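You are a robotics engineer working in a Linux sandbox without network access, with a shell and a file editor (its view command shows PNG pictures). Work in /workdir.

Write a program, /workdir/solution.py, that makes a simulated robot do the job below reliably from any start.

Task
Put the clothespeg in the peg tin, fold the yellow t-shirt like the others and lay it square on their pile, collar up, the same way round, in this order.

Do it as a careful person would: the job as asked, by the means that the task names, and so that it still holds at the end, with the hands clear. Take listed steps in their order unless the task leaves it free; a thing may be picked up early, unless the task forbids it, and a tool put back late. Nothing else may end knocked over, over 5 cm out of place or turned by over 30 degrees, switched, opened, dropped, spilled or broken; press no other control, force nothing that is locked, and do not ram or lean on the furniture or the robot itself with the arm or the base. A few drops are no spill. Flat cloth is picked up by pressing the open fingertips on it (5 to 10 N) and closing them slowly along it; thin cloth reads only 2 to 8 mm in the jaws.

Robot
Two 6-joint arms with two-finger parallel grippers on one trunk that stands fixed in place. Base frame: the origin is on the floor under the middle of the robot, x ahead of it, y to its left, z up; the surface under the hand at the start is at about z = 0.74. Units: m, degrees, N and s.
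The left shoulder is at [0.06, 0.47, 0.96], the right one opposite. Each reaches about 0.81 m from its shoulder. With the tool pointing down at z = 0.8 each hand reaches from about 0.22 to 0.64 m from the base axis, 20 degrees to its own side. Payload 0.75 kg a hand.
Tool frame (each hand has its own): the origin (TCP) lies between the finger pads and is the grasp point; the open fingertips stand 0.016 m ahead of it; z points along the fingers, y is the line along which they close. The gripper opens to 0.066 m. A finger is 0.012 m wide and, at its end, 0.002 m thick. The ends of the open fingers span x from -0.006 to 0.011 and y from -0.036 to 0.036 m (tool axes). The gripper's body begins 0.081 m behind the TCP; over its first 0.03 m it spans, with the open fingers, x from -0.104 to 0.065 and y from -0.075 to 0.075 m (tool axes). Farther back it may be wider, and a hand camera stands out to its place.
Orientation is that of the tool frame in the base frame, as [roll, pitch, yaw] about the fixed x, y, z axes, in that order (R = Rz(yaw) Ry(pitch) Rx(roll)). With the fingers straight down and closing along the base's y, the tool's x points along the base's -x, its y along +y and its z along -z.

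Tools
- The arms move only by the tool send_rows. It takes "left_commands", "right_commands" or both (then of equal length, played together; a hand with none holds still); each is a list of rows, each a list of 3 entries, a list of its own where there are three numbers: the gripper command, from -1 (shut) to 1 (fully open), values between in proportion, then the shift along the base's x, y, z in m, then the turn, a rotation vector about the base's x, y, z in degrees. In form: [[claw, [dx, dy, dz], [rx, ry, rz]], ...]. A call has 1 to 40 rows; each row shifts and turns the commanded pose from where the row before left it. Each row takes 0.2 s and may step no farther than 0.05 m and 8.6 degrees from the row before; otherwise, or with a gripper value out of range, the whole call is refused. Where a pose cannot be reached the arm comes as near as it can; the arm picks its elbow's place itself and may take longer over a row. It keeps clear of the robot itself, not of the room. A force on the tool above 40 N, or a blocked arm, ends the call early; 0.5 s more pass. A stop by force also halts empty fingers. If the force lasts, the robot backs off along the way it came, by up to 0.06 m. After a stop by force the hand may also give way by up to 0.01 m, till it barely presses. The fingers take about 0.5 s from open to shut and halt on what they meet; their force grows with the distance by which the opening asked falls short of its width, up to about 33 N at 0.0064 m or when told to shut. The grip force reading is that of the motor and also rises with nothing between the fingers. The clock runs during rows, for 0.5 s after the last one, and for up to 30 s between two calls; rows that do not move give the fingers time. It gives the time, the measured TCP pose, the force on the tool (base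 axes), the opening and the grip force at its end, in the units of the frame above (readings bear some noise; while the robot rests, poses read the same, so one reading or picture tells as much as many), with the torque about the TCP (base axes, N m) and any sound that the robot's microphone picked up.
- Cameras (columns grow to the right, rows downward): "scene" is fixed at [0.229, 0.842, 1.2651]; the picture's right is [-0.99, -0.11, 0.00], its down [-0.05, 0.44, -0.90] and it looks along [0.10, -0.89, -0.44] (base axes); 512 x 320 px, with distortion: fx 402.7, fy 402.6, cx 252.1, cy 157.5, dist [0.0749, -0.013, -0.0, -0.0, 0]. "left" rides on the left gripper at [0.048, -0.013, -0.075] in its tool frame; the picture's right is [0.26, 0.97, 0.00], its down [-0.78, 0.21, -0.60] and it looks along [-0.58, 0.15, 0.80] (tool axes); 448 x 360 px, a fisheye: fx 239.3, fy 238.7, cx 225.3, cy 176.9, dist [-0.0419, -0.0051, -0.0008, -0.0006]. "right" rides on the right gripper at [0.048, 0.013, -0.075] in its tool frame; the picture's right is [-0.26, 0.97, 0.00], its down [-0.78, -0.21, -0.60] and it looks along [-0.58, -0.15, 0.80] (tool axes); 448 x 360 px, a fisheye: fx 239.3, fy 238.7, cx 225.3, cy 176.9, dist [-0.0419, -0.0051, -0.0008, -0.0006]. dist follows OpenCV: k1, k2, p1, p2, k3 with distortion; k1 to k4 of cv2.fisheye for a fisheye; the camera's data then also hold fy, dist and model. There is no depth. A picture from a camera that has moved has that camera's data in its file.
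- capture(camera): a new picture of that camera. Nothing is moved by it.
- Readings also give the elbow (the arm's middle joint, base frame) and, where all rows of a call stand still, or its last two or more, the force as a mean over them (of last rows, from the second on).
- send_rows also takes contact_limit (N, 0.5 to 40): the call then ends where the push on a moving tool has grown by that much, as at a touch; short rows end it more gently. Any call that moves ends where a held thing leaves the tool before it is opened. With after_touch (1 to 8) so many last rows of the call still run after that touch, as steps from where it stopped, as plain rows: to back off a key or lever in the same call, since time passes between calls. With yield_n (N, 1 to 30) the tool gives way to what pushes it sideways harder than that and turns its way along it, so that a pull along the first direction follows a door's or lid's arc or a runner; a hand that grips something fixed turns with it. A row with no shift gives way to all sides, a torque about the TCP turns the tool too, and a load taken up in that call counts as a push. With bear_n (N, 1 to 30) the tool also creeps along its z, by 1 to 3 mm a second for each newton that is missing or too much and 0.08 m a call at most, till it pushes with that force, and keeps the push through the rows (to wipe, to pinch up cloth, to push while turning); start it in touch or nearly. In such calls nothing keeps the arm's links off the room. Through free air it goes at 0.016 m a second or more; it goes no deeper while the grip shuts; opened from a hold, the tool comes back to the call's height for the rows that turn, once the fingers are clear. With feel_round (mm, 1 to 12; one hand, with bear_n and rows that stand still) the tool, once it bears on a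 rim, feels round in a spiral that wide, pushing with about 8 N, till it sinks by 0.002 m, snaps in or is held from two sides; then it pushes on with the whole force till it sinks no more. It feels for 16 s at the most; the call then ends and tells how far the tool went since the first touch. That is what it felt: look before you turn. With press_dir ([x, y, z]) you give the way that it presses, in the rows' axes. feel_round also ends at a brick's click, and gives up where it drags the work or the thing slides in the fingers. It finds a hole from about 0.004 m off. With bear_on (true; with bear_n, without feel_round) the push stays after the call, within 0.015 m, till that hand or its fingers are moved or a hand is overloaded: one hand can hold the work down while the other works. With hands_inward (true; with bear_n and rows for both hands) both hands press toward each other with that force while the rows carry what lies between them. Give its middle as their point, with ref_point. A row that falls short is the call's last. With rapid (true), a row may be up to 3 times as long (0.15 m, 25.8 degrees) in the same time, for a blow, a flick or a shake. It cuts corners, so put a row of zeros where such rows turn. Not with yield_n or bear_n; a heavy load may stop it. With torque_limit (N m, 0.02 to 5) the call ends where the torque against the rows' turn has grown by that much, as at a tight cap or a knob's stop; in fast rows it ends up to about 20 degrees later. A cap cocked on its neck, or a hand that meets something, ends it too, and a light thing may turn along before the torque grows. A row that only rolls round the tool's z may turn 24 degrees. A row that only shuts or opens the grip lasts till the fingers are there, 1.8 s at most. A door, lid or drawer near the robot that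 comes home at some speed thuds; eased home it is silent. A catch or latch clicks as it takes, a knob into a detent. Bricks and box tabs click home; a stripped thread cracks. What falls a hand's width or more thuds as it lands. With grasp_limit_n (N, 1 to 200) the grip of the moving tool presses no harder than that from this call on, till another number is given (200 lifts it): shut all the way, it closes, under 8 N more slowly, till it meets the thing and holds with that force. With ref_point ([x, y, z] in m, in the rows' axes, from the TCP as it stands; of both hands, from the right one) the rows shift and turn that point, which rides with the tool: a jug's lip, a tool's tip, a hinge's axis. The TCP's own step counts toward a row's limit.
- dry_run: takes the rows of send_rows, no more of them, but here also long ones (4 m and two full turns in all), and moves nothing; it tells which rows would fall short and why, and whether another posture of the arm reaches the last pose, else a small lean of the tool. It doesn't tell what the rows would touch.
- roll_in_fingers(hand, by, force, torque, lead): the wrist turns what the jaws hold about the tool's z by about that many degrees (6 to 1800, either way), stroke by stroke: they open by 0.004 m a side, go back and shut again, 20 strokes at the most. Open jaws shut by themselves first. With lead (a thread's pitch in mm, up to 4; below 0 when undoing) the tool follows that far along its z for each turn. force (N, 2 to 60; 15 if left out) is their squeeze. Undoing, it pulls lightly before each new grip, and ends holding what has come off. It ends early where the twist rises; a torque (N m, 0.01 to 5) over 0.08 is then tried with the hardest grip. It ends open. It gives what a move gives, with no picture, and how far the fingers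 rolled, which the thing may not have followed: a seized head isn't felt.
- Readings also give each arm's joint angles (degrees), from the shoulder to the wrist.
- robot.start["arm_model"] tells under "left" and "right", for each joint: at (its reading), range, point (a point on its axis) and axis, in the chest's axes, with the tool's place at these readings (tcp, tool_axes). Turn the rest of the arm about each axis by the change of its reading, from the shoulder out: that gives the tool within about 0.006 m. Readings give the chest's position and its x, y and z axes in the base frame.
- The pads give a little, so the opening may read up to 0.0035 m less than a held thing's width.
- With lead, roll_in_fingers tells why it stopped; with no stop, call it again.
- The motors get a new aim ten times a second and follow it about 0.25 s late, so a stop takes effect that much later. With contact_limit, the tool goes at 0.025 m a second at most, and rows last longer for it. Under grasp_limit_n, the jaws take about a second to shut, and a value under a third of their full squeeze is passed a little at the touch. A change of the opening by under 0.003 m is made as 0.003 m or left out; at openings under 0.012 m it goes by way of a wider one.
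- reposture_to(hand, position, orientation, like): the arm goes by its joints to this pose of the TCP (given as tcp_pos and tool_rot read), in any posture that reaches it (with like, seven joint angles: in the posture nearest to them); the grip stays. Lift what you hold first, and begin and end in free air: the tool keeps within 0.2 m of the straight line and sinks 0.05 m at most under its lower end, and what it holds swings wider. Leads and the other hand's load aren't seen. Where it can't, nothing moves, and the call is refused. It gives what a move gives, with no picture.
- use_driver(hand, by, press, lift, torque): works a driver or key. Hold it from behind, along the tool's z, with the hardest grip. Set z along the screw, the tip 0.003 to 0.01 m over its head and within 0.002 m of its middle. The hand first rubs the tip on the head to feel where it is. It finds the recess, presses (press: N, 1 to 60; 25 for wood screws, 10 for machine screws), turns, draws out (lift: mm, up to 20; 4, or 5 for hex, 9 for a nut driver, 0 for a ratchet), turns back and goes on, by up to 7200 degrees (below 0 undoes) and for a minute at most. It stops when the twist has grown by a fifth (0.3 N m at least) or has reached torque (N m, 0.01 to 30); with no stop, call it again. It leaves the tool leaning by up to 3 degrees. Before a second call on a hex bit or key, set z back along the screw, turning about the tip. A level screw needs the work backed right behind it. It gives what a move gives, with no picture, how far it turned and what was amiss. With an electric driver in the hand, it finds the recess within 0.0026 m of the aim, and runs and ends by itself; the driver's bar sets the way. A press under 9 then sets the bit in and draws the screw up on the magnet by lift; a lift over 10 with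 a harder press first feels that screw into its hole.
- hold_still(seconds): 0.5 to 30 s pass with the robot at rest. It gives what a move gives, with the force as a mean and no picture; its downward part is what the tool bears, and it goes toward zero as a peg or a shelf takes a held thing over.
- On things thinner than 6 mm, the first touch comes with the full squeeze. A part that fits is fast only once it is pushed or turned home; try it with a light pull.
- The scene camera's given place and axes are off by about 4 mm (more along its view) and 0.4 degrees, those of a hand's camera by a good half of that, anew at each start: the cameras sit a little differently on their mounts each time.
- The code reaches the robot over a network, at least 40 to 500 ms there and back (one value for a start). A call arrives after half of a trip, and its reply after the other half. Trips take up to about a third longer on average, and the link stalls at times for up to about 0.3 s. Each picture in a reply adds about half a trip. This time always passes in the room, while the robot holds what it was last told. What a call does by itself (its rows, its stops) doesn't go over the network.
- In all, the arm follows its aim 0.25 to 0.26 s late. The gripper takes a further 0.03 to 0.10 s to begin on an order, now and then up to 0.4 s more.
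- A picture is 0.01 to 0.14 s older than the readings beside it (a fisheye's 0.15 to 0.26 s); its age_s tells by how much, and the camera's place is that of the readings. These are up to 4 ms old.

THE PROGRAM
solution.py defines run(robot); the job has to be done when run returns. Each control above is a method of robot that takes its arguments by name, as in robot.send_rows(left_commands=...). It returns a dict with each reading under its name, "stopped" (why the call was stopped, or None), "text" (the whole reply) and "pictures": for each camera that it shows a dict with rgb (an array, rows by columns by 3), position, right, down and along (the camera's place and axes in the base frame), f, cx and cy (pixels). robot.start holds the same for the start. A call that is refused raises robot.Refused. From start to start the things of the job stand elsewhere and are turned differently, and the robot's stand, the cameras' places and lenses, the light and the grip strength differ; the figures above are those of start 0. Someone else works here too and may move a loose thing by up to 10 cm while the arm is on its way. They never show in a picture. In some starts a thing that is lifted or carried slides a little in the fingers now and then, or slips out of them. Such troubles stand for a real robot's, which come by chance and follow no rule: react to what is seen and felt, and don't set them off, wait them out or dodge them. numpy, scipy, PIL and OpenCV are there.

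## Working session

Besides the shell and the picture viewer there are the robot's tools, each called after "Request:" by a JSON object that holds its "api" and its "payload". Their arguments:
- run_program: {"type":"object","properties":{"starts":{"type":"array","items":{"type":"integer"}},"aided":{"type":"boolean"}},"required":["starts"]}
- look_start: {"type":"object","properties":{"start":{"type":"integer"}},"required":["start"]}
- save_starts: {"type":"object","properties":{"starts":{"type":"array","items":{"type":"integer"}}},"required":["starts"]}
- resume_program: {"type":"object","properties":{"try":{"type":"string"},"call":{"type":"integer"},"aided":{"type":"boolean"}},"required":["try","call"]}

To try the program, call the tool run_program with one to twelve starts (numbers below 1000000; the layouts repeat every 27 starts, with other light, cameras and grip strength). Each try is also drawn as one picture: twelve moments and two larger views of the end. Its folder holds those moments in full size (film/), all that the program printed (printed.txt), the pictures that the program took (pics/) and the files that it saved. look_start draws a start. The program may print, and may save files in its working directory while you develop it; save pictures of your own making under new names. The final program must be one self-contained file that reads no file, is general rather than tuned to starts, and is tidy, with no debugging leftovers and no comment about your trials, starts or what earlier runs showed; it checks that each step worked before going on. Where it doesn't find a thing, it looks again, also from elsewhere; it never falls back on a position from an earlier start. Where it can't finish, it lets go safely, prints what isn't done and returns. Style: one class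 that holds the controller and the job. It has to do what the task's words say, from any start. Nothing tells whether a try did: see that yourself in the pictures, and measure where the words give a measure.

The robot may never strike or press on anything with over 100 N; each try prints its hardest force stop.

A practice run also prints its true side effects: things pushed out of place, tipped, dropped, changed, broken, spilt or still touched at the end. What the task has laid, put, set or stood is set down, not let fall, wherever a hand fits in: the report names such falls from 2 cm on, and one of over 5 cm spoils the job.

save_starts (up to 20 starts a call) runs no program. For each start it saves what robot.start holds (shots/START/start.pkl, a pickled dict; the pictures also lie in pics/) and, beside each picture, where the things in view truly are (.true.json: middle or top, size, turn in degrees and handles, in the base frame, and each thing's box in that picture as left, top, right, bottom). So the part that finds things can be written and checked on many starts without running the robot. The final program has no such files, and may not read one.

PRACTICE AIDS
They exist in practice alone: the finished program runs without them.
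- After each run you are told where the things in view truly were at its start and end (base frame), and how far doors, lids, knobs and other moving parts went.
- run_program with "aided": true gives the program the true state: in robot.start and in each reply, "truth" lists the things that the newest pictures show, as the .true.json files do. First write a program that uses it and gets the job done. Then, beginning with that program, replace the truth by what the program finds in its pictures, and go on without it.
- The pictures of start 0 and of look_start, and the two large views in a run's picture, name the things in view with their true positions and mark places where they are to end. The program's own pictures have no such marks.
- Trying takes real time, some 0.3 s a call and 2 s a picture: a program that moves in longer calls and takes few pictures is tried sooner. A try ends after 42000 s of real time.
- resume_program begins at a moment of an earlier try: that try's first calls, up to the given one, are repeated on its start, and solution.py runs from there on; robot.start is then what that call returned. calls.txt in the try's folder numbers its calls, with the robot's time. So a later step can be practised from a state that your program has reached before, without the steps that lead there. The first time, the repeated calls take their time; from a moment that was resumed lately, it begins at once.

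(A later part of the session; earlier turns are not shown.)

```bash
cd /workdir/dev; sed -n 1,330p part3.py
```

```text
# ---------------------------------------------------------------- the job

class Folder:
    """Drives both arms through the job. A step that goes wrong raises RuntimeError and is made good by its caller."""

    def __init__(self, robot):
        self.robot, self.state = robot, robot.start
        self.error = {"left": np.zeros(12), "right": np.zeros(12), "scene": np.zeros(6)}
        self.mount, self.command, self.aim, self.yaw = {}, {}, {}, {}
        self.things, self.homes, self.table, self.edge = {}, {}, None, None
        self.turns, self.layings, self.loaded = None, 0, False
        for hand in SIDE:
            p, R = forward(hand, self.joints(hand))
            pic = picture(robot.start["pictures"][hand])
            self.mount[hand] = (R.T @ (pic.position - p), R.T @ pic.R)
            self.aim[hand] = SimpleNamespace(grip=OPEN)
            self.resync(hand)

    @staticmethod
    def expect(condition, trouble):
        if not condition:
            raise RuntimeError(trouble)

    # ------------------------------------------------------------ moving

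    def joints(self, hand):
        return np.radians(np.delete(self.state[hand + "_joint angles"], 2))

    def pose(self, hand):
        """Where the tool truly is."""
        return forward(hand, self.joints(hand) + self.error[hand][:6])

    def tip(self, hand):
        p, R = self.pose(hand)
        return p + R[:, 2] * FINGERTIP

    def width(self, hand):
        return self.state[hand + "_gripper_width"]

    def holds(self, hand):
        return self.aim[hand].grip == SHUT and self.width(hand) > 0.0008

    def resync(self, hand):
        self.command[hand] = forward(hand, self.joints(hand))
        self.aim[hand].p, self.aim[hand].R = self.pose(hand)

    def leg_rows(self, hands, leg):
        """Rows for one straight leg, spaced evenly within the limits of a row."""
        shares, step, paths, grips = np.linspace(0, 1, 13), leg.get("step", 0.047), {}, {}
        for hand in hands:
            aim, goal = self.aim[hand], leg.get(hand, {})
            p, R, grip = np.asarray(goal.get("p", aim.p), float), goal.get("R", aim.R), goal.get("grip", aim.grip)
            roll = [inverse(hand, *within_reach(hand, *pose))[5] for pose in ((aim.p, aim.R), (p, R))]
            spin = -SIDE[hand] * (roll[1] - roll[0]) if abs(roll[1] - roll[0]) > 1.5 else 0
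            turn = Rotation.from_matrix(R @ about(2, -spin) @ aim.R.T).as_rotvec()
            paths[hand] = (aim.p, p - aim.p, aim.R, turn, spin)
            grips[hand] = (aim.grip if leg.get("gently") else grip, grip)
            aim.p, aim.R, aim.grip = p, R, grip

        def commanded(hand, share):
            p, shift, R, turn, spin = paths[hand]
            R = Rotation.from_rotvec(turn * share).as_matrix() @ R @ about(2, spin * share)
            return forward(hand, inverse(hand, *within_reach(hand, p + shift * share, R)) - self.error[hand][:6])

        def steps(hand, shares):
            poses = [self.command[hand]] + [commanded(hand, share) for share in shares[1:]]
            turns = Rotation.from_matrix([b[1] @ a[1].T for a, b in zip(poses, poses[1:])]).as_rotvec(degrees=True)
            return np.diff([p for p, _ in poses], axis=0), turns, poses[-1]

        loads = [np.maximum(length(shifts) / step, length(turns) / 8.2)
                 for shifts, turns, _ in (steps(hand, shares) for hand in hands)]
        effort = np.r_[0, np.cumsum(np.max(loads, 0) + 1e-6)]
        count = max(leg.get("rows", 1), int(np.ceil(effort[-1] - 0.01)))
        moves = {hand: steps(hand, np.interp(np.linspace(0, effort[-1], count + 1), effort, shares)) for hand in hands}
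        rows = {hand: [] for hand in hands}
        for i in range(count):
            parts = 1 + int(max(max(length(shifts[i]) / (step + 0.0029), length(turns[i]) / 8.55)
                                for shifts, turns, _ in moves.values()))
            for hand, (shifts, turns, self.command[hand]) in moves.items():
                grip = np.interp(i + 1, [0, count], grips[hand])
                rows[hand] += [[float(grip), (shifts[i] / parts).tolist(), (turns[i] / parts).tolist()]] * parts
        return rows

    def move(self, *legs):
        """Play legs of the form {hand: {p, R, grip}, step, rows, gently}."""
        hands = [hand for hand in SIDE if any(hand in leg for leg in legs)]
        parts = [self.leg_rows(hands, leg) for leg in legs]
        rows = {hand: [row for part in parts for row in part[hand]] for hand in hands}
        for first in range(0, len(rows[hands[0]]), 40):
            self.state = self.robot.send_rows(**{hand + "_commands": rows[hand][first:first + 40] for hand in hands})
            if self.state["stopped"] or "out of reach" in self.state["text"]:
                for hand in hands:
                    self.resync(hand)
                raise RuntimeError(f"a move ended early ({self.state['stopped'] or 'out of reach'})")

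    def raised(self, hands, by, **more):
        return {hand: dict(p=self.aim[hand].p + [0, 0, by], **more) for hand in hands}

    @staticmethod
    def parked(*hands):
        return {hand: dict(p=[0.34, 0.42 * SIDE[hand], 1.04], R=tool(-25 * SIDE[hand]), grip=OPEN) for hand in hands}

    def let_go(self, hands, opening=0.035):
        self.move({hand: dict(grip=jaws(opening)) for hand in hands}, self.raised(hands, 0.08))

    def unwind(self):
        """Bring back a wrist that has swung over into its other posture."""
        for hand in SIDE:
            q = np.degrees(self.joints(hand))
            if q[4] < 0 or abs(q[3]) > 130:
                p, R = self.tip(hand) * [0, 1, 0] / 2 + [0.38, 0.2 * SIDE[hand], 1.05], tool(-25 * SIDE[hand])
                self.state = self.robot.reposture_to(
                    hand=hand, position=p.tolist(), orientation=Rotation.from_matrix(R).as_euler("xyz", True).tolist(),
                    like=np.insert(np.degrees(inverse(hand, p, R)), 2, 0).tolist())
                self.resync(hand)

    def stance(self, tips, yaws, give=(20, 25, 5), **more):
        return stance(tips, yaws, self.things.values(), give, **more)

    def pinch(self, spots, yaws, opening, z=TABLE, press=0.008):
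        """Press the open fingertips on the cloth, close them along it and lift it a little."""
        plan = self.stance({hand: at(spot, z) for hand, spot in spots.items()}, yaws)
        self.expect(plan.fault < 0.006, "the cloth is out of reach")
        self.yaw.update({hand: yaws[hand] + twist for hand, twist in zip(spots, plan.turns[::3])})
        goals, self.turns = {hand: pose["p"] for hand, pose in plan.poses.items()}, None

        def above(height, **more):
            return {hand: dict(p=goal + [0, 0, height], **more) for hand, goal in goals.items()}

        self.move({hand: dict(pose, p=pose["p"] + [0, 0, 0.11], grip=jaws(opening))
                   for hand, pose in plan.poses.items()}, above(0.045))
        for hand, goal in goals.items():
            miss = np.clip(self.pose(hand)[0] - goal, -0.015, 0.015)[:2] + 0.003 * toward(heading(hand, goal))
            goals[hand] = goal - at(miss, 0)
        self.move(above(0.002), above(0.002 - press), dict(above(-0.001 - press, grip=SHUT), rows=3, gently=True))
        self.expect(all(map(self.holds, spots)), "a pinch came up empty")
        self.move(above(0.037))
        self.expect(all(map(self.holds, spots)), "a pinch came up empty")

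    def carry(self, *way, turn=0, step=0.047):
        """Take what both hands hold through pairs of fingertip places, turning the hands on the way."""
        legs = []
        for tips in way:
            self.yaw = {hand: self.yaw[hand] + turn / len(way) for hand in SIDE}
            yaws = {hand: heading(hand, tips[hand]) + np.clip(self.yaw[hand] - heading(hand, tips[hand]), -150, 150)
                    for hand in SIDE}
            plan = self.stance({hand: tips[hand] for hand in SIDE}, yaws, (25, 25, 20), seed=self.turns)
            legs.append(dict(plan.poses, step=step))
            self.turns = plan.turns
        self.move(*legs)
        self.expect(all(map(self.holds, SIDE)), "the shirt slipped")

    def lower(self, *way):
        """Carry down a way, and make up on its last leg for the hands' sag."""
        self.carry(*way[:-1], step=0.035)
        sag = {hand: np.clip(way[-2][hand] - self.tip(hand), -0.015, 0.015) * [0, 0, 1] for hand in SIDE}
        self.carry({hand: way[-1][hand] + sag[hand] for hand in SIDE})

    def hoist(self, goal):
        """Lift what both hands hold and swing it round to a pair of places, never wider than it was picked up."""
        start = {hand: self.tip(hand) + [0, 0, 0.07] for hand in SIDE}
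        (first, first_line), (last, last_line) = (((t["left"] + t["right"]) / 2, t["left"] - t["right"])
                                                  for t in (start, goal))
        turn, way = wrap(bearing(last_line) - bearing(first_line)), [start]
        for share in np.linspace(0, 1, 2 + int(abs(turn) / 25))[1:]:
            span = length(first_line[:2]) + share * (length(last_line[:2]) - length(first_line[:2]))
            line = at(span * toward(bearing(first_line) + share * turn), share * last_line[2])
            way.append({hand: first + share * (last - first) + SIDE[hand] * line / 2 for hand in SIDE})
        self.carry(*way, turn=turn)

    def tauten(self, tips, most):
        """Draw the hands apart from these places till the cloth holds them back; give the span to keep."""
        middle, line = (tips["left"] + tips["right"]) / 2, tips["left"] - tips["right"]
        span = length(line)
        while True:
            reached = length(self.tip("left") - self.tip("right"))
            if span - reached > 0.016 or span > most:
                return reached + 0.013
            span += 0.022
            self.carry({hand: middle + SIDE[hand] * unit(line) * span / 2 for hand in SIDE})

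    # ------------------------------------------------------------ seeing

    def place_camera(self, pic, error=None):
        """Set a picture's true viewpoint from its read one and the camera's errors."""
        e = self.error[pic.name] if error is None else error
        slip = Rotation.from_rotvec(e[-3:]).as_matrix()
        if pic.name == "scene":
            pic.position, pic.R = pic.read[0] + e[:3], pic.read[1] @ slip
        else:
            p, R = forward(pic.name, pic.read + e[:6])
            offset, axes = self.mount[pic.name]
            pic.position, pic.R = p + R @ (offset + e[6:9]), R @ axes @ slip
        return pic

    def adopt(self, name, data):
        pic = picture(data)
        pic.name, pic.read = name, (pic.position, pic.R)
        if name != "scene":
            offset, axes = self.mount[name]
            R = pic.R @ axes.T
            pic.read = inverse(name, pic.position - R @ offset, R)
        return self.place_camera(pic)

    def shoot(self, name):
        return self.adopt(name, self.robot.capture(camera=name)["pictures"][name])

    def tour(self, stops, middle=0):
        """Pictures by both hands from mirrored stops (place, yaw, lean), and one of the scene."""
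        pics = []
        for (x, y, z), yaw, lean in stops:
            self.move({hand: dict(p=[x, middle + y * k, z], R=tool(yaw * k, lean), grip=OPEN) for hand, k in SIDE.items()})
            pics += [self.shoot(hand) for hand in SIDE]
        return pics + [self.shoot("scene")]

    def look_round(self, shift=0):
        return self.tour([((0.36, 0.2 + shift, 1.08), -20, -15), ((0.46, 0.3 + shift, 1.02), -110, 10),
                          ((0.5, 0.36 + shift, 1.1), 10, 10), ((0.42, 0.18 + shift, 1.0), 50, -20),
                          ((0.33, 0.25 + shift, 1.12), -45, 10)])

    def look_down(self):
        return self.tour([((0.37, 0.17, 1.12), -25, 0), ((0.5, 0.19, 1.08), -30, 10)], MIDDLE - 0.03)

    def look_at(self, hand, xy):
        pics = []
        for swing, back in ((-15, 0.05), (15, 0.11)):
            yaw, back = heading(hand, xy) + swing, max(back, radius(hand, xy) + back - 0.56)
            self.move({hand: dict(p=at(xy[:2] - toward(yaw) * back, 1.06), R=tool(yaw), grip=OPEN)})
            pics.append(self.shoot(hand))
        return pics

    def calibrate(self, pics):
        """Find the joints' and cameras' errors that make all pictures agree on the table's mottling."""
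        arm = np.r_[np.radians([1.5, 0.7, 0.7, 4, 1.5, 3]), [0.0025] * 3, np.radians([0.2] * 3)]
        spread = np.r_[arm, arm, [0.005] * 3, np.radians([0.4] * 3)]
        parts = {"left": slice(0, 12), "right": slice(12, 24), "scene": slice(24, 30)}
        scaled = np.zeros(30)

        def gaps(x):
            for pic in pics:
                self.place_camera(pic, (x * spread)[parts[pic.name]])
            origins = np.array([pic.position for pic in pics])[owners]
            lines = np.einsum("nkij,nkj->nki", np.array([pic.R for pic in pics])[owners], sights)
            points = origins + lines * (TABLE - origins[..., 2:]) / lines[..., 2:]
            return (points[:, 0] - points[:, 1])[:, :2]

        for search, tolerances in ((24, (0.03, 0.01, 0.004)), (8, (0.004,)), (4, (0.003,))):
            grains, owners, sights = [table_grain(pic) for pic in pics], [], []
            for i, j in combinations(range(len(pics)), 2):
                for pair in match_grain(grains[j], grains[i], search):
                    owners.append((j, i))
                    sights.append([(at(xy, TABLE) - pics[k].position) @ pics[k].R for xy, k in zip(pair, (j, i))])
            if len(owners) < 30:
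                return False
            owners, sights = np.array(owners), np.array(sights)
            for tolerance in np.repeat(tolerances, 2):
                weight = 1 / np.hypot(tolerance, length(gaps(scaled)))[:, None] / np.sqrt(1 + len(owners) / 200)
                scaled = least_squares(lambda x: np.r_[(gaps(x) * weight).ravel(), x], scaled, max_nfev=4).x
            agreeing = np.median(length(gaps(scaled))) < 0.008
        if agreeing:
            self.error = {name: (scaled * spread)[part] for name, part in parts.items()}
            for hand, aim in self.aim.items():
                aim.p, aim.R = forward(hand, inverse(hand, *self.command[hand]) + self.error[hand][:6])
        return agreeing

    def shirt_in(self, pics, z=TABLE + 0.006):
        return largest((survey(pics, "yellow", z) > 0.5) & (self.table > -0.07) & (MAP_X < 0.84))

    def tray_in(self, pics, middle, angles):
        """The tray's frame, from all sides but its left one, which may overhang the table."""
        filled = (survey(pics, "pale", RIM - 0.003) + survey(pics, "yellow", RIM - 0.003) > 0.5) & (self.table > 0.005)
        rim = dense(TRAY)
        frame, share = fit_outline(hull_of(largest(filled, middle)), rim[rim[:, 1] < 0.08], middle, angles)
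        return frame if share > 0.5 and length(frame[:2] - middle) < 0.14 else None

    def tin_in(self, pics):
        return find_thing(hull_of(largest((survey(pics, "red", RIM) > 0.5) & (MAP_X < 0.83) & (MAP_Y < 0))), TIN)

    def pile_in(self, pics, angles=range(0, 360, 45)):
        cloth = np.maximum(survey(pics, "green", PILE_TOP - 0.005), survey(pics, "yellow", PILE_TOP + 0.015) * self.loaded)
        return find_thing((cloth > 0.5) & (self.table > -0.04), FOLDED, angles)

    def peg_in(self, pics):
        """The peg's place and yaw and the level that it lies on: the table, the pile or the tin."""
        tin, pile, beyond, finds = self.things["tin"], self.things["pile"], self.table < 0.008, []
        on_table = (self.table > 0.02) & (MAP_X < 0.82) & (distance_to(tin, at(MAP, TABLE)) > 0.01)
        on_pile = distance_to(pile, at(MAP, TABLE)) == 0
        in_tin = (abs(local(MAP, tin.frame)) < tin.half - 0.012).all(-1)
        for colour, level, where in (("table", TABLE, on_table), ("green", PILE_TOP, on_pile),
                                     ("red", TABLE + 0.012, in_tin)):
            ground = sum(survey(pics, name, level + 0.01) for name in {colour, "table"})
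            score, peg = find_peg(survey(pics, "pale", level + 0.01) * ~beyond, np.maximum(ground, beyond), where)
            finds.append((score, np.r_[peg, level]))
        score, peg = max(finds, key=lambda find: find[0])
        return peg if score > 0.5 else None

    def take_stock(self):
        """Calibrate the arms, and find the table, the tin, the pile and the tray."""
        pics = [self.adopt(name, data) for name, data in self.robot.start["pictures"].items()]
        for shift in (0, 0.05, -0.02):
            pics = [self.place_camera(pic) for pic in pics[-11:] + self.look_round(shift)]
            if not self.calibrate(pics):
                continue
            self.table = depth_in(hull_of(largest(survey(pics, "table", TABLE) > 0.6)))
            self.edge, heap = MAP_X[(self.table > 0) & (abs(MAP_Y) < 0.2)].min(initial=1), self.shirt_in(pics, RIM)
            found = {"tin": (self.tin_in(pics), TIN, RIM + 0.005), "pile": (self.pile_in(pics), FOLDED, PILE_TOP),
                     "tray": (self.tray_in(pics, MAP[heap].mean(0), range(-60, 90, 30)) if heap.any() else None, TRAY, RIM)}
            if all(frame is not None for frame, _, _ in found.values()):
                self.things = {name: block(*thing) for name, thing in found.items()}
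                return pics
        raise RuntimeError("the tin, the pile and the tray with the shirt were not all found")

    # ------------------------------------------------------------ the peg

    def grasp_peg(self, hand, peg, lean):
        """Hover over the peg, follow it if it has moved, and take it by its middle."""
        for _ in range(4):
            yaw = easy_yaw(hand, peg, peg[2])
            p, R = within_reach(hand, at(peg, peg[3] + 0.018), tool(yaw, lean))
            hover = p - R[:, 2] * 0.13 - at(toward(yaw), 0) * 0.03
            self.move({hand: dict(p=hover, R=R, grip=OPEN), **self.parked(OTHER[hand])})
            seen = self.peg_in([self.shoot(hand)])
            self.expect(seen is not None and radius(hand, seen) < 0.72, "the peg is no longer where it was")
            shift, turn, peg = length(seen[:2] - peg[:2]), abs(wrap(seen[2] - peg[2], 180)), seen
            if shift < 0.015 and turn < 15:
                break
        p = at(peg, peg[3] + 0.018)
        self.move({hand: dict(p=p + [0, 0, 0.04], grip=jaws(0.04))})
```

```bash
cd /workdir/dev; sed -n 331,800p part3.py; cat dev.py; cat ed.py; cat mk.sh
```

```text
        self.move({hand: dict(p=p - np.clip(self.pose(hand)[0] - p, -0.012, 0.012) * [1, 1, 0]), "step": 0.025},
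                  {hand: dict(grip=SHUT), "rows": 2})
        self.expect(0.008 < self.width(hand) < 0.024, "the grasp missed the peg")

    def deliver_peg(self, hand, p, R):
        """Carry the peg to a place and set it down."""
        clear = max(0.845, self.aim[hand].p[2] + 0.04)
        self.move({hand: dict(p=at(self.aim[hand].p, clear))}, {hand: dict(p=at(p, clear + 0.02), R=R)},
                  {hand: dict(p=p + [0, 0, 0.065])})
        self.expect(self.width(hand) > 0.008, "the peg slipped")
        self.move({hand: dict(p=p - np.clip(self.pose(hand)[0] - p, -0.015, 0.015) * [1, 1, 0]), "step": 0.025})
        self.expect(self.width(hand) > 0.008, "the peg slipped")
        self.let_go([hand], 0.03)

    def stow_peg(self, pics):
        """The right hand serves the tin; the left one first brings over a peg that lies too far off for it."""
        tin = self.things["tin"]
        for attempt in range(10):
            try:
                close = self.look_at("right", tin.frame)
                frame, peg = self.tin_in(close), self.peg_in(pics + close)
                tin.frame = tin.frame if frame is None else frame
                self.expect(peg is not None, "the peg is not in sight")
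                ends = local(placed([[0.055, 0], [-0.055, 0]], peg[:3]), tin.frame)
                if (abs(ends) < tin.half - 0.002).all():
                    return
                if radius("right", peg) > 0.61 and radius("left", peg) < radius("right", peg):
                    self.grasp_peg("left", peg, 0)
                    self.deliver_peg("left", np.array([max(0.38, self.edge + 0.09), -0.03, TABLE + 0.019]), tool(-20))
                    pics = self.look_down()
                else:
                    p = at(tin.frame, TABLE + 0.024)
                    R = within_reach("right", p, tool(easy_yaw("right", p, tin.frame[2])))[1]
                    self.grasp_peg("right", peg, np.clip(np.degrees(np.arcsin(-R[2, 0])), -25, 25))
                    self.deliver_peg("right", p + at(R[:2, 2] * 0.006, 0.006 * abs(R[2, 1])), R)
                    pics = []
            except RuntimeError as trouble:
                print("Peg:", trouble)
                self.let_go(SIDE, 0.04)
                pics = self.look_round(0.02 * (attempt % 3))
        raise RuntimeError("the peg could not be brought into the tin")

    # ------------------------------------------------------------ the tray and the pile

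    def shift_tray(self, goal):
        """Slide the tray by its right rim."""
        tray = self.things["tray"]
        for _ in range(5):
            self.move(self.parked("right"))
            frame = self.tray_in(self.look_at("left", tray.frame), tray.frame[:2], tray.frame[2] + np.array([-15, 15]))
            tray.frame = tray.frame if frame is None else frame
            if length(tray.frame[:2] - goal[:2]) < 0.02 and abs(wrap(tray.frame[2] - goal[2])) < 10:
                return
            rim = min((tray.half - 0.003) * [[1, 0], [-1, 0], [0, 1], [0, -1]], key=lambda p: placed(p, tray.frame)[1])
            start, end = placed(rim, tray.frame), placed(rim, goal)
            yaw = easy_yaw("left", start, tray.frame[2] + bearing(rim) + 90)
            try:
                self.move({"left": dict(p=at(start, 0.88), R=tool(yaw), grip=jaws(0.04))})
                self.move({"left": dict(p=at(start, RIM - 0.006))}, {"left": dict(grip=SHUT), "rows": 2})
                self.expect(self.holds("left"), "the grasp missed the rim")
                self.move({"left": dict(p=at(end, RIM - 0.003), R=tool(yaw + wrap(goal[2] - tray.frame[2])))})
            except RuntimeError as trouble:
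                print("Tray:", trouble)
            if self.holds("left"):
                tray.frame = np.r_[self.tip("left")[:2] - (end - goal[:2]), goal[2]]
            self.let_go(["left"], 0.04)
        raise RuntimeError("the tray could not be moved")

    def find_pile(self, near):
        pile, pics = self.things["pile"], []
        for shift in ([0, 0], [0.03, -0.06], [-0.03, 0.06]):
            pics += self.look_at("right", near[:2] + shift)
            frame = self.pile_in(pics, near[2] + np.array([-20, 0, 20]))
            if frame is not None:
                pile.frame = frame
                return pics
        raise RuntimeError("the pile is not in sight")

    def push(self, hand, path):
        """Push along (x, y, way) with both fingertips just over the table, leaning to touch only the bottom shirt."""
        flip = easy_yaw(hand, path.mean(0), path[:, 2].mean()) - path[:, 2].mean()
        lean, trim = (LOADED_LEAN if self.loaded else PUSH_LEAN) * np.cos(np.radians(flip)), np.zeros(3)

        def spot(step, height=SKIM, back=0):
            return at(step[:2] - back * toward(step[2]), TABLE + height)

        def pose(step, *offsets):
            tips, yaws = {hand: spot(step, *offsets) + trim}, {hand: step[2] + flip}
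            return stance(tips, yaws, [self.things["tin"]], (3, 20, 4), lean).poses

        for back in RUN_UP + np.array([0, 0.025, 0.05]):
            trim[:] = 0
            self.move({hand: dict(pose(path[0], 0.12, back + 0.01)[hand], grip=OPEN), **self.parked(OTHER[hand])},
                      pose(path[0], 0.06, back + 0.01), pose(path[0], 0.02, back))
            trim[:] = np.clip(spot(path[0], 0.02, back) - self.tip(hand), -0.014, 0.014)
            if self.tip(hand)[2] < TABLE + 0.037:
                self.move(pose(path[0], SKIM, back))
            if self.tip(hand)[2] < TABLE + 0.015:
                break
        self.expect(self.tip(hand)[2] < TABLE + 0.015, "the fingers do not get down beside the pile")
        trim[2] += 0.005
        for step in [path[0], *path[:0:-4][::-1]]:
            self.move(dict(pose(step), step=0.025))
            miss = spot(step) - self.tip(hand)
            rubbing = hinge(length(miss[:2]) - 0.008) * (miss[2] > 0.002)
            trim[:2] = np.clip(trim[:2] + 0.5 * miss[:2], -0.014, 0.014)
            trim[2] += 0.7 * miss[2] + min(0.5 * rubbing, 0.006)
        self.move(dict(pose(path[-1]), rows=2), pose(path[-1], 0.025, 0.03), pose(path[-1], 0.13, 0.05))
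        if hand == "left":
            self.move(self.parked(hand))

    def move_pile(self, error, shirt=None):
        """Push the pile, looking after each push, till error(frame) is under 1."""
        pile, guide = self.things["pile"], None
        for pushes in range(30):
            if error(pile.frame) < np.interp(pushes, [2, 6], [1, 1.35]):
                return
            taken = np.any([distance_to(self.things[name], at(MAP, TABLE)) == 0 for name in ("tin", "tray")], 0)
            guide = guide or push_guide(error, depth_in(~taken if shirt is None else ~(taken | shirt)), self.table)
            push = best_push(pile.frame, guide)
            if push.toil > 35:
                break
            try:
                self.push(push.hand, push.path)
            except RuntimeError as trouble:
                print("Pile:", trouble)
                self.move(self.raised([push.hand], 0.1), self.parked(push.hand))
            self.find_pile(push.frame)
        self.expect(error(pile.frame) < 1.7, "the pile could not be pushed into place")

    def return_pile(self, shirt=None):
        home = self.homes["pile"]
        self.move_pile(lambda f: np.hypot(length(f[..., :2] - home[:2]) / 0.023, wrap(f[..., 2] - home[2]) / 14), shirt)

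    # ------------------------------------------------------------ opening the shirt out

    def lift_heap(self, hand, pics):
        """Take hold of the shirt by its top, where it lies on the tray or on the pile."""
        spot = MAP[self.shirt_in(pics, RIM + 0.02)].mean(0)
        floor = PILE_TOP if distance_to(self.things["pile"], at(spot, TABLE)) < 0.01 else TABLE + 0.004
        self.move({hand: dict(p=at(spot, 0.92), R=tool(heading(hand, spot)), grip=OPEN), **self.parked(OTHER[hand])})
        for z in np.linspace(0.825, floor + 0.012, 4):
            self.move({hand: dict(p=at(spot, z), grip=OPEN)}, {hand: dict(grip=SHUT), "rows": 2})
            if self.width(hand) > 0.002:
                return
            self.move({hand: dict(grip=OPEN), "rows": 2})
        raise RuntimeError("the shirt could not be taken hold of")

    def take_end(self, mask):
        """Pinch the shirt where it stands out farthest."""
        middle, corners = MAP[mask].mean(0), convex(border(mask))
        for corner in sorted(corners, key=lambda corner: -length(corner - middle)):
            spot = corner + 0.018 * unit(middle - corner)
            hand = "right" if radius("right", spot) < 0.66 else min(SIDE, key=lambda hand: radius(hand, spot))
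            yaw = easy_yaw(hand, spot, bearing(middle - corner))
            if self.can_pinch(hand, spot) and self.stance({hand: at(spot, TABLE)}, {hand: yaw}).fault < 0.003:
                self.move(self.parked(OTHER[hand]))
                self.pinch({hand: spot}, {hand: yaw}, 0.055, press=0.009)
                return hand
        raise RuntimeError("no end of the shirt can be reached")

    def can_pinch(self, hand, spot):
        return (radius(hand, spot) < 0.715 and lookup(self.table, spot[None])[0] > 0.015
                and all(distance_to(box, at(spot, TABLE)) > 0.03 for box in self.things.values()))

    def trail(self, hand, drop, lift=0.12):
        """Let the shirt hang from one hand, then lay most of it down with its lowest end toward the other hand."""
        k, other = SIDE[hand], OTHER[hand]
        x, y, R = max(0.41, self.edge + 0.11), 0.06 - 0.06 * k, tool(-70 * k)
        self.move({**self.raised([hand], lift), other: dict(grip=OPEN)},
                  {hand: dict(p=[x, y + 0.02 * k, TABLE + drop + 0.06], R=R), **self.parked(other)})
        self.expect(self.holds(hand), "the shirt slipped")
        self.move({hand: dict(p=[x, y, TABLE + drop])}, {hand: dict(p=[x + 0.05, y + (drop - 0.16) * k, TABLE + 0.16])})
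        self.expect(self.holds(hand), "the shirt slipped")
        self.yaw[hand] = -70 * k

    def open_out(self, hand, by_end):
        """Pass the shirt on by its lowest end till the hands hold it far apart, then lay it down stretched."""
        for passes in range(4):
            self.trail(hand, *((0.47,) if by_end else (0.39, 0.36)))
            other, held = OTHER[hand], self.tip(hand)
            mask = self.shirt_in(self.look_at(other, np.array([held[0] - 0.03, 0.07])))
            cloth = MAP[mask & ((held[1] - MAP_Y) * SIDE[hand] > 0.05)]
            self.expect(len(cloth) > 100, "the shirt's end is not in sight")
            end = cloth[np.argmax(length(cloth - held[:2]))]
            inward = unit(cloth[length(cloth - end) < 0.05].mean(0) - end)
            spot = end + 0.018 * inward
            self.pinch({other: spot}, {other: easy_yaw(other, spot, bearing(inward))}, 0.055, press=0.009)
            span = length(spot - held[:2]) + 0.55 * (held[2] - TABLE)
            if by_end and (span > 0.39 or passes > 1):
                break
            hand, by_end = other, True

        def line(x, z, y=MIDDLE):
            return {hand: np.array([x, y + SIDE[hand] * span / 2, z]) for hand in SIDE}

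        span -= 0.005
        self.hoist(line(0.42, 1.08))
        span = self.tauten(line(0.42, 1.08), 0.52)
        far = max(0.605, self.edge + 0.29)
        self.carry(line(far - 0.285, 1.03, 0.03), line(far, TABLE + 0.03, 0.02))
        self.let_go(SIDE, 0.045)

    def shoulder_hold(self, shoulders, line):
        """The handiest way to take both shoulders and then turn the hands' line to a bearing, if there is one."""
        choices = []
        for order in (1, -1):
            spots = dict(zip(SIDE, shoulders.spots[::order]))
            present = bearing(spots["left"] - spots["right"])
            turn = wrap(line - present)
            if abs(wrap(present - 90)) > 115 or not all(self.can_pinch(hand, spots[hand]) for hand in SIDE):
                continue
            yaws = {hand: easy_yaw(hand, spots[hand], present + 0.6 * turn) - 0.6 * turn for hand in SIDE}
            plan = self.stance({hand: at(spots[hand], TABLE) for hand in SIDE}, yaws)
            if plan.fault < 0.003:
                choices.append(SimpleNamespace(cost=plan.effort + abs(turn) / 60, spots=spots, yaws=yaws, order=order,
                                               span=length(spots["left"] - spots["right"]) + 0.005))
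        return min(choices, key=lambda hold: hold.cost, default=None)

    def lay_flat(self, hold):
        """Let the shirt hang by its shoulders and lay it down with the collar toward the robot."""
        def pair(x, y, height):
            return {hand: np.array([x, y + SIDE[hand] * hold.span / 2, TABLE + height]) for hand in SIDE}

        near = max(0.345, self.edge + 0.06)
        self.pinch(hold.spots, hold.yaws, 0.036)
        self.hoist(pair(0.52, 0.06, 0.44))
        self.carry(pair(0.705, 0.01, 0.41))
        self.carry(pair(0.66, 0.02, 0.335), pair(0.33 + near / 2, 0.04, 0.16), pair(near, 0.05, 0.022))
        self.let_go(SIDE, 0.03)

    # ------------------------------------------------------------ folding

    def halve(self, hold, angle):
        """Let the shirt hang by its shoulders and lay it down, out and back, with the collar half on the hem half."""
        def pair(along, height):
            middle = [max(0.45, self.edge + 0.15), MIDDLE - 0.012] + (along - 0.088) * toward(angle)
            return {hand: at(middle + [SIDE[hand] * hold.span / 2, 0], TABLE + height) for hand in SIDE}

        self.pinch(hold.spots, hold.yaws, 0.036)
        self.hoist(pair(0.17, 0.43))
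        self.carry(pair(0.215, 0.402))
        self.lower(pair(0.135, 0.352), pair(0.01, 0.238), pair(-0.009, 0.22))
        self.carry(pair(0.1, 0.145), pair(0.197, 0.024), step=0.035)
        self.let_go(SIDE, 0.03)

    def read_halved(self, angle):
        pics = self.look_down()
        mask = self.shirt_in(pics, TABLE + 0.01)
        apple = mask & (survey(pics, "red", TABLE + 0.012) > 0.5)
        self.expect(area(apple) > 0.7 * APPLE_AREA, "the halved shirt does not show its front")
        frame, fold = fit_halved(mask, MAP[apple].mean(0), angle)
        self.expect(abs(SHIRT_LENGTH - fold - 0.218) < 0.025, "the half fold is out of true")
        return SimpleNamespace(frame=frame, fold=fold, mask=mask, top="left" if angle > 0 else "right")

    def fetch_pile(self, halved):
        """Bring the pile beside the halved shirt and roughly in line with it, where both hands reach across it."""
        lead = 0.07 if halved.top == "left" else -0.085

        def awkward(frames):
            reach = np.maximum(*(radius("left", placed([lead, side], frames)) for side in (0.09, -0.09)))
            askew = abs(wrap(frames[..., 2] - halved.frame[2] - 20))
            return hinge(reach - 0.675) / 0.028 + hinge(askew - 20) / 7 + hinge(0.4 - frames[..., 0]) / 0.02

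        self.move_pile(awkward, halved.mask)

    def take_halved(self, angle):
        """Pinch all layers of the halved shirt on its near fold line; give where, along the shirt from its middle."""
        for inset in (0.058, 0.072, 0.086):
            halved = self.read_halved(angle)
            along = {hand: SHIRT_LENGTH - inset if hand == halved.top else halved.fold + 0.025 for hand in SIDE}
            spots = {hand: placed([along[hand], SIDE[halved.top] * SIDE_FOLD], halved.frame) for hand in SIDE}
            yaws = dict.fromkeys(SIDE, wrap(halved.frame[2] + 90, 180) - 90)
            if self.attempt(self.pinch, spots, yaws, 0.06, TABLE + 0.002, 0.01) and self.width(halved.top) > 0.0034:
                self.hoist({hand: at(spots[hand] + [0.04, 0.003 * SIDE[hand]], PILE_TOP + 0.35) for hand in SIDE})
                return {hand: along[hand] - (halved.fold + SHIRT_LENGTH) / 2 for hand in SIDE}
            self.move(self.raised(SIDE, -0.03))
            self.let_go(SIDE, 0.06)
        raise RuntimeError("the halved shirt's layers could not all be pinched")

    def drape(self, along, far):
        """Lay the hanging halved shirt on the pile, out and back, so that both of its sides turn under."""
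        def line(ahead, height):
            return {hand: at(placed([along[hand] - 0.005 * far * SIDE[hand], far * ahead], self.things["pile"].frame),
                             PILE_TOP + height) for hand in SIDE}

        self.hoist(line(-0.07, 0.355))
        self.lower(line(-0.06, 0.315), line(0.07, 0.186), line(0.09, 0.164))
        self.carry(line(0.005, 0.112), line(-0.063, 0.026), step=0.035)
        self.let_go(SIDE, 0.03)

    def flaws(self, pics):
        """What keeps the shirt from lying neatly on the pile."""
        pile, mask = self.things["pile"].frame, self.shirt_in(pics, PILE_TOP + 0.015)
        apple = mask & (survey(pics, "red", PILE_TOP + 0.028) > 0.5)
        if area(apple) < 0.7 * APPLE_AREA:
            return ["its front does not show"]
        cloth = local(MAP[mask], pile)
        edges = np.percentile(cloth, [0.3, 99.7], 0) + [[-CELL / 2], [CELL / 2]]
        size, pile_size = edges[1] - edges[0], np.array([0.223, 0.185])
        faults = {"its edges are off the pile's": abs(edges - np.outer([-0.5, 0.5], pile_size)).max() > 0.02,
                  "its size is off": abs(size - pile_size).max() > 0.022,
                  "it is not square": area(mask) < 0.83 * size.prod(),
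                  "its collar is off the middle": abs(local(MAP[apple].mean(0), pile)[1] - edges[:, 1].mean()) > 0.02}
        return [name for name, fault in faults.items() if fault]

    def advance(self):
        """Look at the shirt and take it one step on; tell whether it then lies neatly on the pile."""
        pics = self.look_down()
        mask = self.shirt_in(pics)
        if area(mask) < 0.01:
            pics = self.look_round()
            mask = self.shirt_in(pics)
        self.expect(area(mask) > 0.01, "the shirt is not in sight")
        middle = at(MAP[self.shirt_in(pics, RIM)].mean(0), TABLE)
        if any(distance_to(self.things[name], middle) < 0.02 for name in ("tray", "pile")):
            self.loaded = False
            hand = "left" if radius("left", middle) < max(0.69, radius("right", middle)) else "right"
            self.lift_heap(hand, self.look_at(hand, middle))
            if length(self.things["pile"].frame[:2] - self.homes["pile"][:2]) > 0.04:
                self.lay_aside(hand)
            else:
                self.open_out(hand, False)
            return False
        self.return_pile(mask)
        lie = read_lie(mask)
        shoulders = lie.overlap > 0.75 and find_shoulders(lie)
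        ready = shoulders and self.layings > 0 and lies_open(mask, shoulders.frame)
        hold = shoulders and (ready or self.layings < 2) and self.shoulder_hold(shoulders, 0 if ready else 90)
        self.layings = self.layings + 1 if hold and not ready else 0
        if hold and ready:
            face_up = area(mask & (survey(pics, "red", TABLE + 0.006) > 0.5)) > 0.5 * APPLE_AREA
            angle = hold.order * (-90 if face_up else 90)
            self.halve(hold, angle)
            return self.finish(angle)
        if hold:
            self.lay_flat(hold)
        else:
            self.open_out(self.take_end(mask), True)
        return False

    def finish(self, angle):
        """Take the halved shirt onto the pile, and the pile back to its place."""
        self.fetch_pile(self.read_halved(angle))
        self.drape(self.take_halved(angle), -np.sign(angle))
        self.loaded = True
        self.move(self.parked("left"))
        self.verify()
        self.return_pile()
        self.verify()
        return True

    def verify(self):
        flaws = self.flaws(self.find_pile(self.things["pile"].frame))
        self.expect(not flaws, "the shirt is not neat: " + ", ".join(flaws))

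    def lay_aside(self, hand):
        """Lower the shirt from one hand onto the free middle of the table."""
        x, k = max(0.44, self.edge + 0.14), SIDE[hand]
        self.move({**self.raised([hand], 0.2), OTHER[hand]: dict(grip=OPEN)},
                  {hand: dict(p=[x, 0.12 - 0.03 * k, TABLE + 0.44], R=tool(-70 * k)), **self.parked(OTHER[hand])},
                  {hand: dict(p=[x, 0.13 + 0.05 * k, TABLE + 0.06])})
        self.let_go([hand], 0.055)

    def set_down(self):
        """After a mishap, put the shirt back on the table and empty the hands."""
        holders = [hand for hand in SIDE if self.holds(hand) and self.tip(hand)[2] > TABLE + 0.06]
        if holders:
            self.lay_aside(holders[0])
        self.let_go(SIDE, 0.055)
        self.unwind()

    def fold_shirt(self):
        for _ in range(24):
            try:
                if self.advance():
                    return
            except RuntimeError as trouble:
                print("Shirt:", trouble)
                self.attempt(self.set_down)
        raise RuntimeError("the shirt is not folded neatly on the pile")

    # ------------------------------------------------------------ the whole job

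    def attempt(self, step, *arguments):
        try:
            step(*arguments)
            return True
        except (RuntimeError, self.robot.Refused) as trouble:
            print("Trouble:", trouble)
            return False

    def make_room(self):
        """Note where the pile and the tray stand, and slide the tray to the table's left end."""
        self.find_pile(self.things["pile"].frame)
        self.homes = {name: self.things[name].frame.copy() for name in ("pile", "tray")}
        x, _, angle = self.homes["tray"]
        end = MAP_Y[(self.table > 0) & (abs(MAP_X - x) < 0.05)].max()
        self.shift_tray(np.array([x, end - 0.095, 90 * np.round(angle / 90)]))

    def do_job(self):
        steps = {"the peg is not in the tin": lambda: self.stow_peg(self.take_stock()),
                 "the tray was not moved aside": self.make_room,
                 "the shirt is not folded neatly on the pile": self.fold_shirt}
        undone = list(steps)
        while undone and self.attempt(steps[undone[0]]):
            undone.pop(0)
        if self.homes and not self.attempt(self.return_pile):
            undone.append("the pile is not back in its place")
        if self.homes and not self.attempt(self.shift_tray, self.homes["tray"]):
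            undone.append("the tray is not back in its place")
        self.attempt(self.move, self.raised(SIDE, 0.03, grip=OPEN), self.parked(*SIDE))
        print("Not done: " + "; ".join(undone) if undone else "Done.")


def run(robot):
    Folder(robot).do_job()
"""Development wrapper: logs, keeps pictures and checkpoints."""
import sys, time, pickle, os, shutil, traceback, functools
sys.path.insert(0,'/workdir/dev')
import job
from job import *
class Enough(BaseException): pass
LIMIT=dict(real=9000,advance=10,trouble=4)
class Link:
    def __init__(s,robot):
        s.r=robot; s.start=robot.start; s.Refused=robot.Refused; s.n=0; s.truth={}; s.f=open('log.txt','w'); s.note(robot.start); s.tags=['']; s.job=None; s.last=robot.start; s.t0=time.time(); s.shown={}; s.count={}
    @property
    def tag(s): return '.'.join(s.tags[-2:]).strip('.')
    def note(s,r):
        for t in r.get('truth',[]) or []: s.truth[t['name']]=t
    def say(s,*a): print(*a,file=s.f,flush=True)
    def send_rows(s,**kw):
        if time.time()-s.t0>LIMIT['real']: raise SystemError('time limit')
        t=time.time(); L=s.last=s.r.send_rows(**kw); s.n+=1; s.note(L); hands=[h for h in SIDE if h+'_commands' in kw]
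        line='#%d %s [%.1f s, %d rows, real %.0f/%.0f] %s'%(s.n,s.tag,L['clock'],len(kw[hands[0]+'_commands']),time.time()-t,time.time()-s.t0,L['stopped'] or '')
        for h in hands:
            J=s.job; p,R=forward(h,np.radians(np.delete(L[h+'_joint angles'],2))+J.error[h][:6])
            line+=' | %s %s e%s lean %.0f F%s w%.1f'%(h[0],J.aim[h].p.round(3).tolist(),((p-J.aim[h].p)*1000).round().astype(int).tolist(),np.degrees(np.arccos(-R[2,2])),np.round(L[h+'_contact_force']).astype(int).tolist(),L[h+'_gripper_width']*1000)
        extra=[l for l in L['text'].split('\n') if not l.startswith(('clock','left_','right_','chest','left joints','right joints'))]
        s.say(line.replace(', ',','),*extra); return L
    def reposture_to(s,**kw):
        s.n+=1; s.say('#%d reposture'%s.n,kw['hand']); s.last=s.r.reposture_to(**kw); return s.last
    def capture(s,camera):
        r=s.r.capture(camera=camera); s.n+=1; s.note(r)
        pickle.dump(dict(cam=camera,tag=s.tag,pic=r['pictures'][camera],error=s.job.error,mount=s.job.mount,state={k:v for k,v in s.last.items() if k not in('pictures','text','arm_model')},truth=dict(s.truth)),open('cap%03d_%s_%s.pkl'%(s.n,camera,s.tag),'wb'))
        return r
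    def __getattr__(s,k): return getattr(s.r,k)
def short(x):
    if isinstance(x,np.ndarray): return str(np.round(x,3).tolist()) if x.size<=12 else 'arr%s'%(x.shape,)
    if isinstance(x,(float,np.floating)): return '%.3f'%x
    if isinstance(x,SimpleNamespace): return 'pic' if hasattr(x,'rgb') else '<'+' '.join('%s=%s'%(k,short(v)) for k,v in vars(x).items())+'>'
    if isinstance(x,dict): return '{'+' '.join('%s:%s'%(k,short(v)) for k,v in x.items())+'}'
    if isinstance(x,(list,tuple)): return 'pics%d'%len(x) if x and hasattr(x[0],'rgb') else '['+' '.join(map(short,x))+']'
    return 'fn' if callable(x) else str(x)
STEPS='take_stock stow_peg grasp_peg deliver_peg make_room shift_tray find_pile push return_pile lift_heap take_end trail open_out lay_flat halve read_halved fetch_pile take_halved lay_aside drape advance finish set_down pinch hoist tauten verify'.split()
NOTED='calibrate tray_in tin_in pile_in peg_in shoulder_hold flaws'.split()
SAVED='make_room advance finish fetch_pile take_halved drape return_pile'.split()
PEEK={'hoist','tauten'}
class Dev(Folder):
    def __init__(s,robot,saved=None):
        L=Link(robot); L.job=s; shutil.copy('/workdir/dev/job.py','job.py')
        if saved:
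            S=pickle.load(open(saved,'rb')); s.__dict__.update(S['job']); L.truth.update(S['truth']); L.n=S['n']; s.robot=L; L.last=s.state; s.args=S['args']
        else: Folder.__init__(s,L)
    def save(s,name,args):
        L=s.robot; d={k:v for k,v in s.__dict__.items() if k not in('robot','args')}; d['state']={k:v for k,v in s.state.items() if k not in('pictures','arm_model')}
        pickle.dump(dict(job=d,truth=dict(L.truth),n=L.n,args=args),open('%03d_%s.sav'%(L.n,name),'wb'))
    def truths(s):
        L=s.robot
        for n,t in L.truth.items():
            if n.split()[-1] in('pot','spool') or L.shown.get(n)==str(t.get('centre'))+str(t.get('yaw')) and 'folded' not in n: continue
            L.shown[n]=str(t.get('centre'))+str(t.get('yaw'))
            L.say('      true',n,*[str(t[k]).replace(' ','') for k in ('centre','yaw','own_corners','neck','top_z','lies_open') if k in t])
def traced(name,step):
    f=getattr(Folder,name)
    @functools.wraps(f)
    def g(s,*a,**k):
        L=s.robot
        if step:
            if name in SAVED: s.save(name,a)
            if name in('advance','set_down'):
                L.count[name]=L.count.get(name,0)+1
                if L.count.get('advance',0)>LIMIT['advance'] or L.count.get('set_down',0)>LIMIT['trouble']: raise SystemError('step limit')
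            L.say(' '*len(L.tags)+'>',name,short(list(a)) if a else ''); L.tags.append(name)
        t=time.process_time()
        try:
            r=f(s,*a,**k)
            if r is not None or not step: L.say(' '*len(L.tags)+'=',name,short(r),'(cpu %.1f)'%(time.process_time()-t))
            if name in PEEK and getattr(s,'peek',False): s.shoot('scene')
            if name in('take_stock','find_pile','shift_tray','stow_peg','read_halved','flaws'): s.truths()
            if name=='calibrate': L.say('   errors',*[np.degrees(s.error[h][:6]).round(1) for h in SIDE])
            return r
        except RuntimeError as e:
            L.say(' '*len(L.tags)+'!',name,e); raise
        finally:
            if step: L.tags.pop()
    return g
for n in STEPS+NOTED:
    if hasattr(Folder,n): setattr(Dev,n,traced(n,n in STEPS))
def watch(L):
    for name in ('read_lie','best_push','lies_open','find_shoulders'):
        def g(*a,f=getattr(job,name),name=name,**k):
            t=time.process_time(); r=f(*a,**k)
            L.say('     ',name,[(r.hand,short(r.path[0]),short(r.path[-1])),round(r.toil,1)] if name=='best_push' else short(r),'(cpu %.1f)'%(time.process_time()-t)); return r
        setattr(job,name,g)
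def dev(robot,saved=None,cls=Dev,peek=False):
    s=cls(robot,saved); s.peek=peek; watch(s.robot); return s
def sub(f,*pairs):
    s=open('/workdir/dev/'+f).read()
    for a,b in zip(pairs[::2],pairs[1::2]):
        assert s.count(a)==1,(s.count(a),a[:80])
        s=s.replace(a,b)
    open('/workdir/dev/'+f,'w').write(s)
def between(f,a,b,new):
    s=open('/workdir/dev/'+f).read(); assert s.count(a)==1,a; i=s.index(a); j=s.index(b,i+1)
    open('/workdir/dev/'+f,'w').write(s[:i]+new+s[j:])
#!/bin/bash
cd /workdir/dev; cat part1.py part2.py $(ls part3.py 2>/dev/null) > job.py
```

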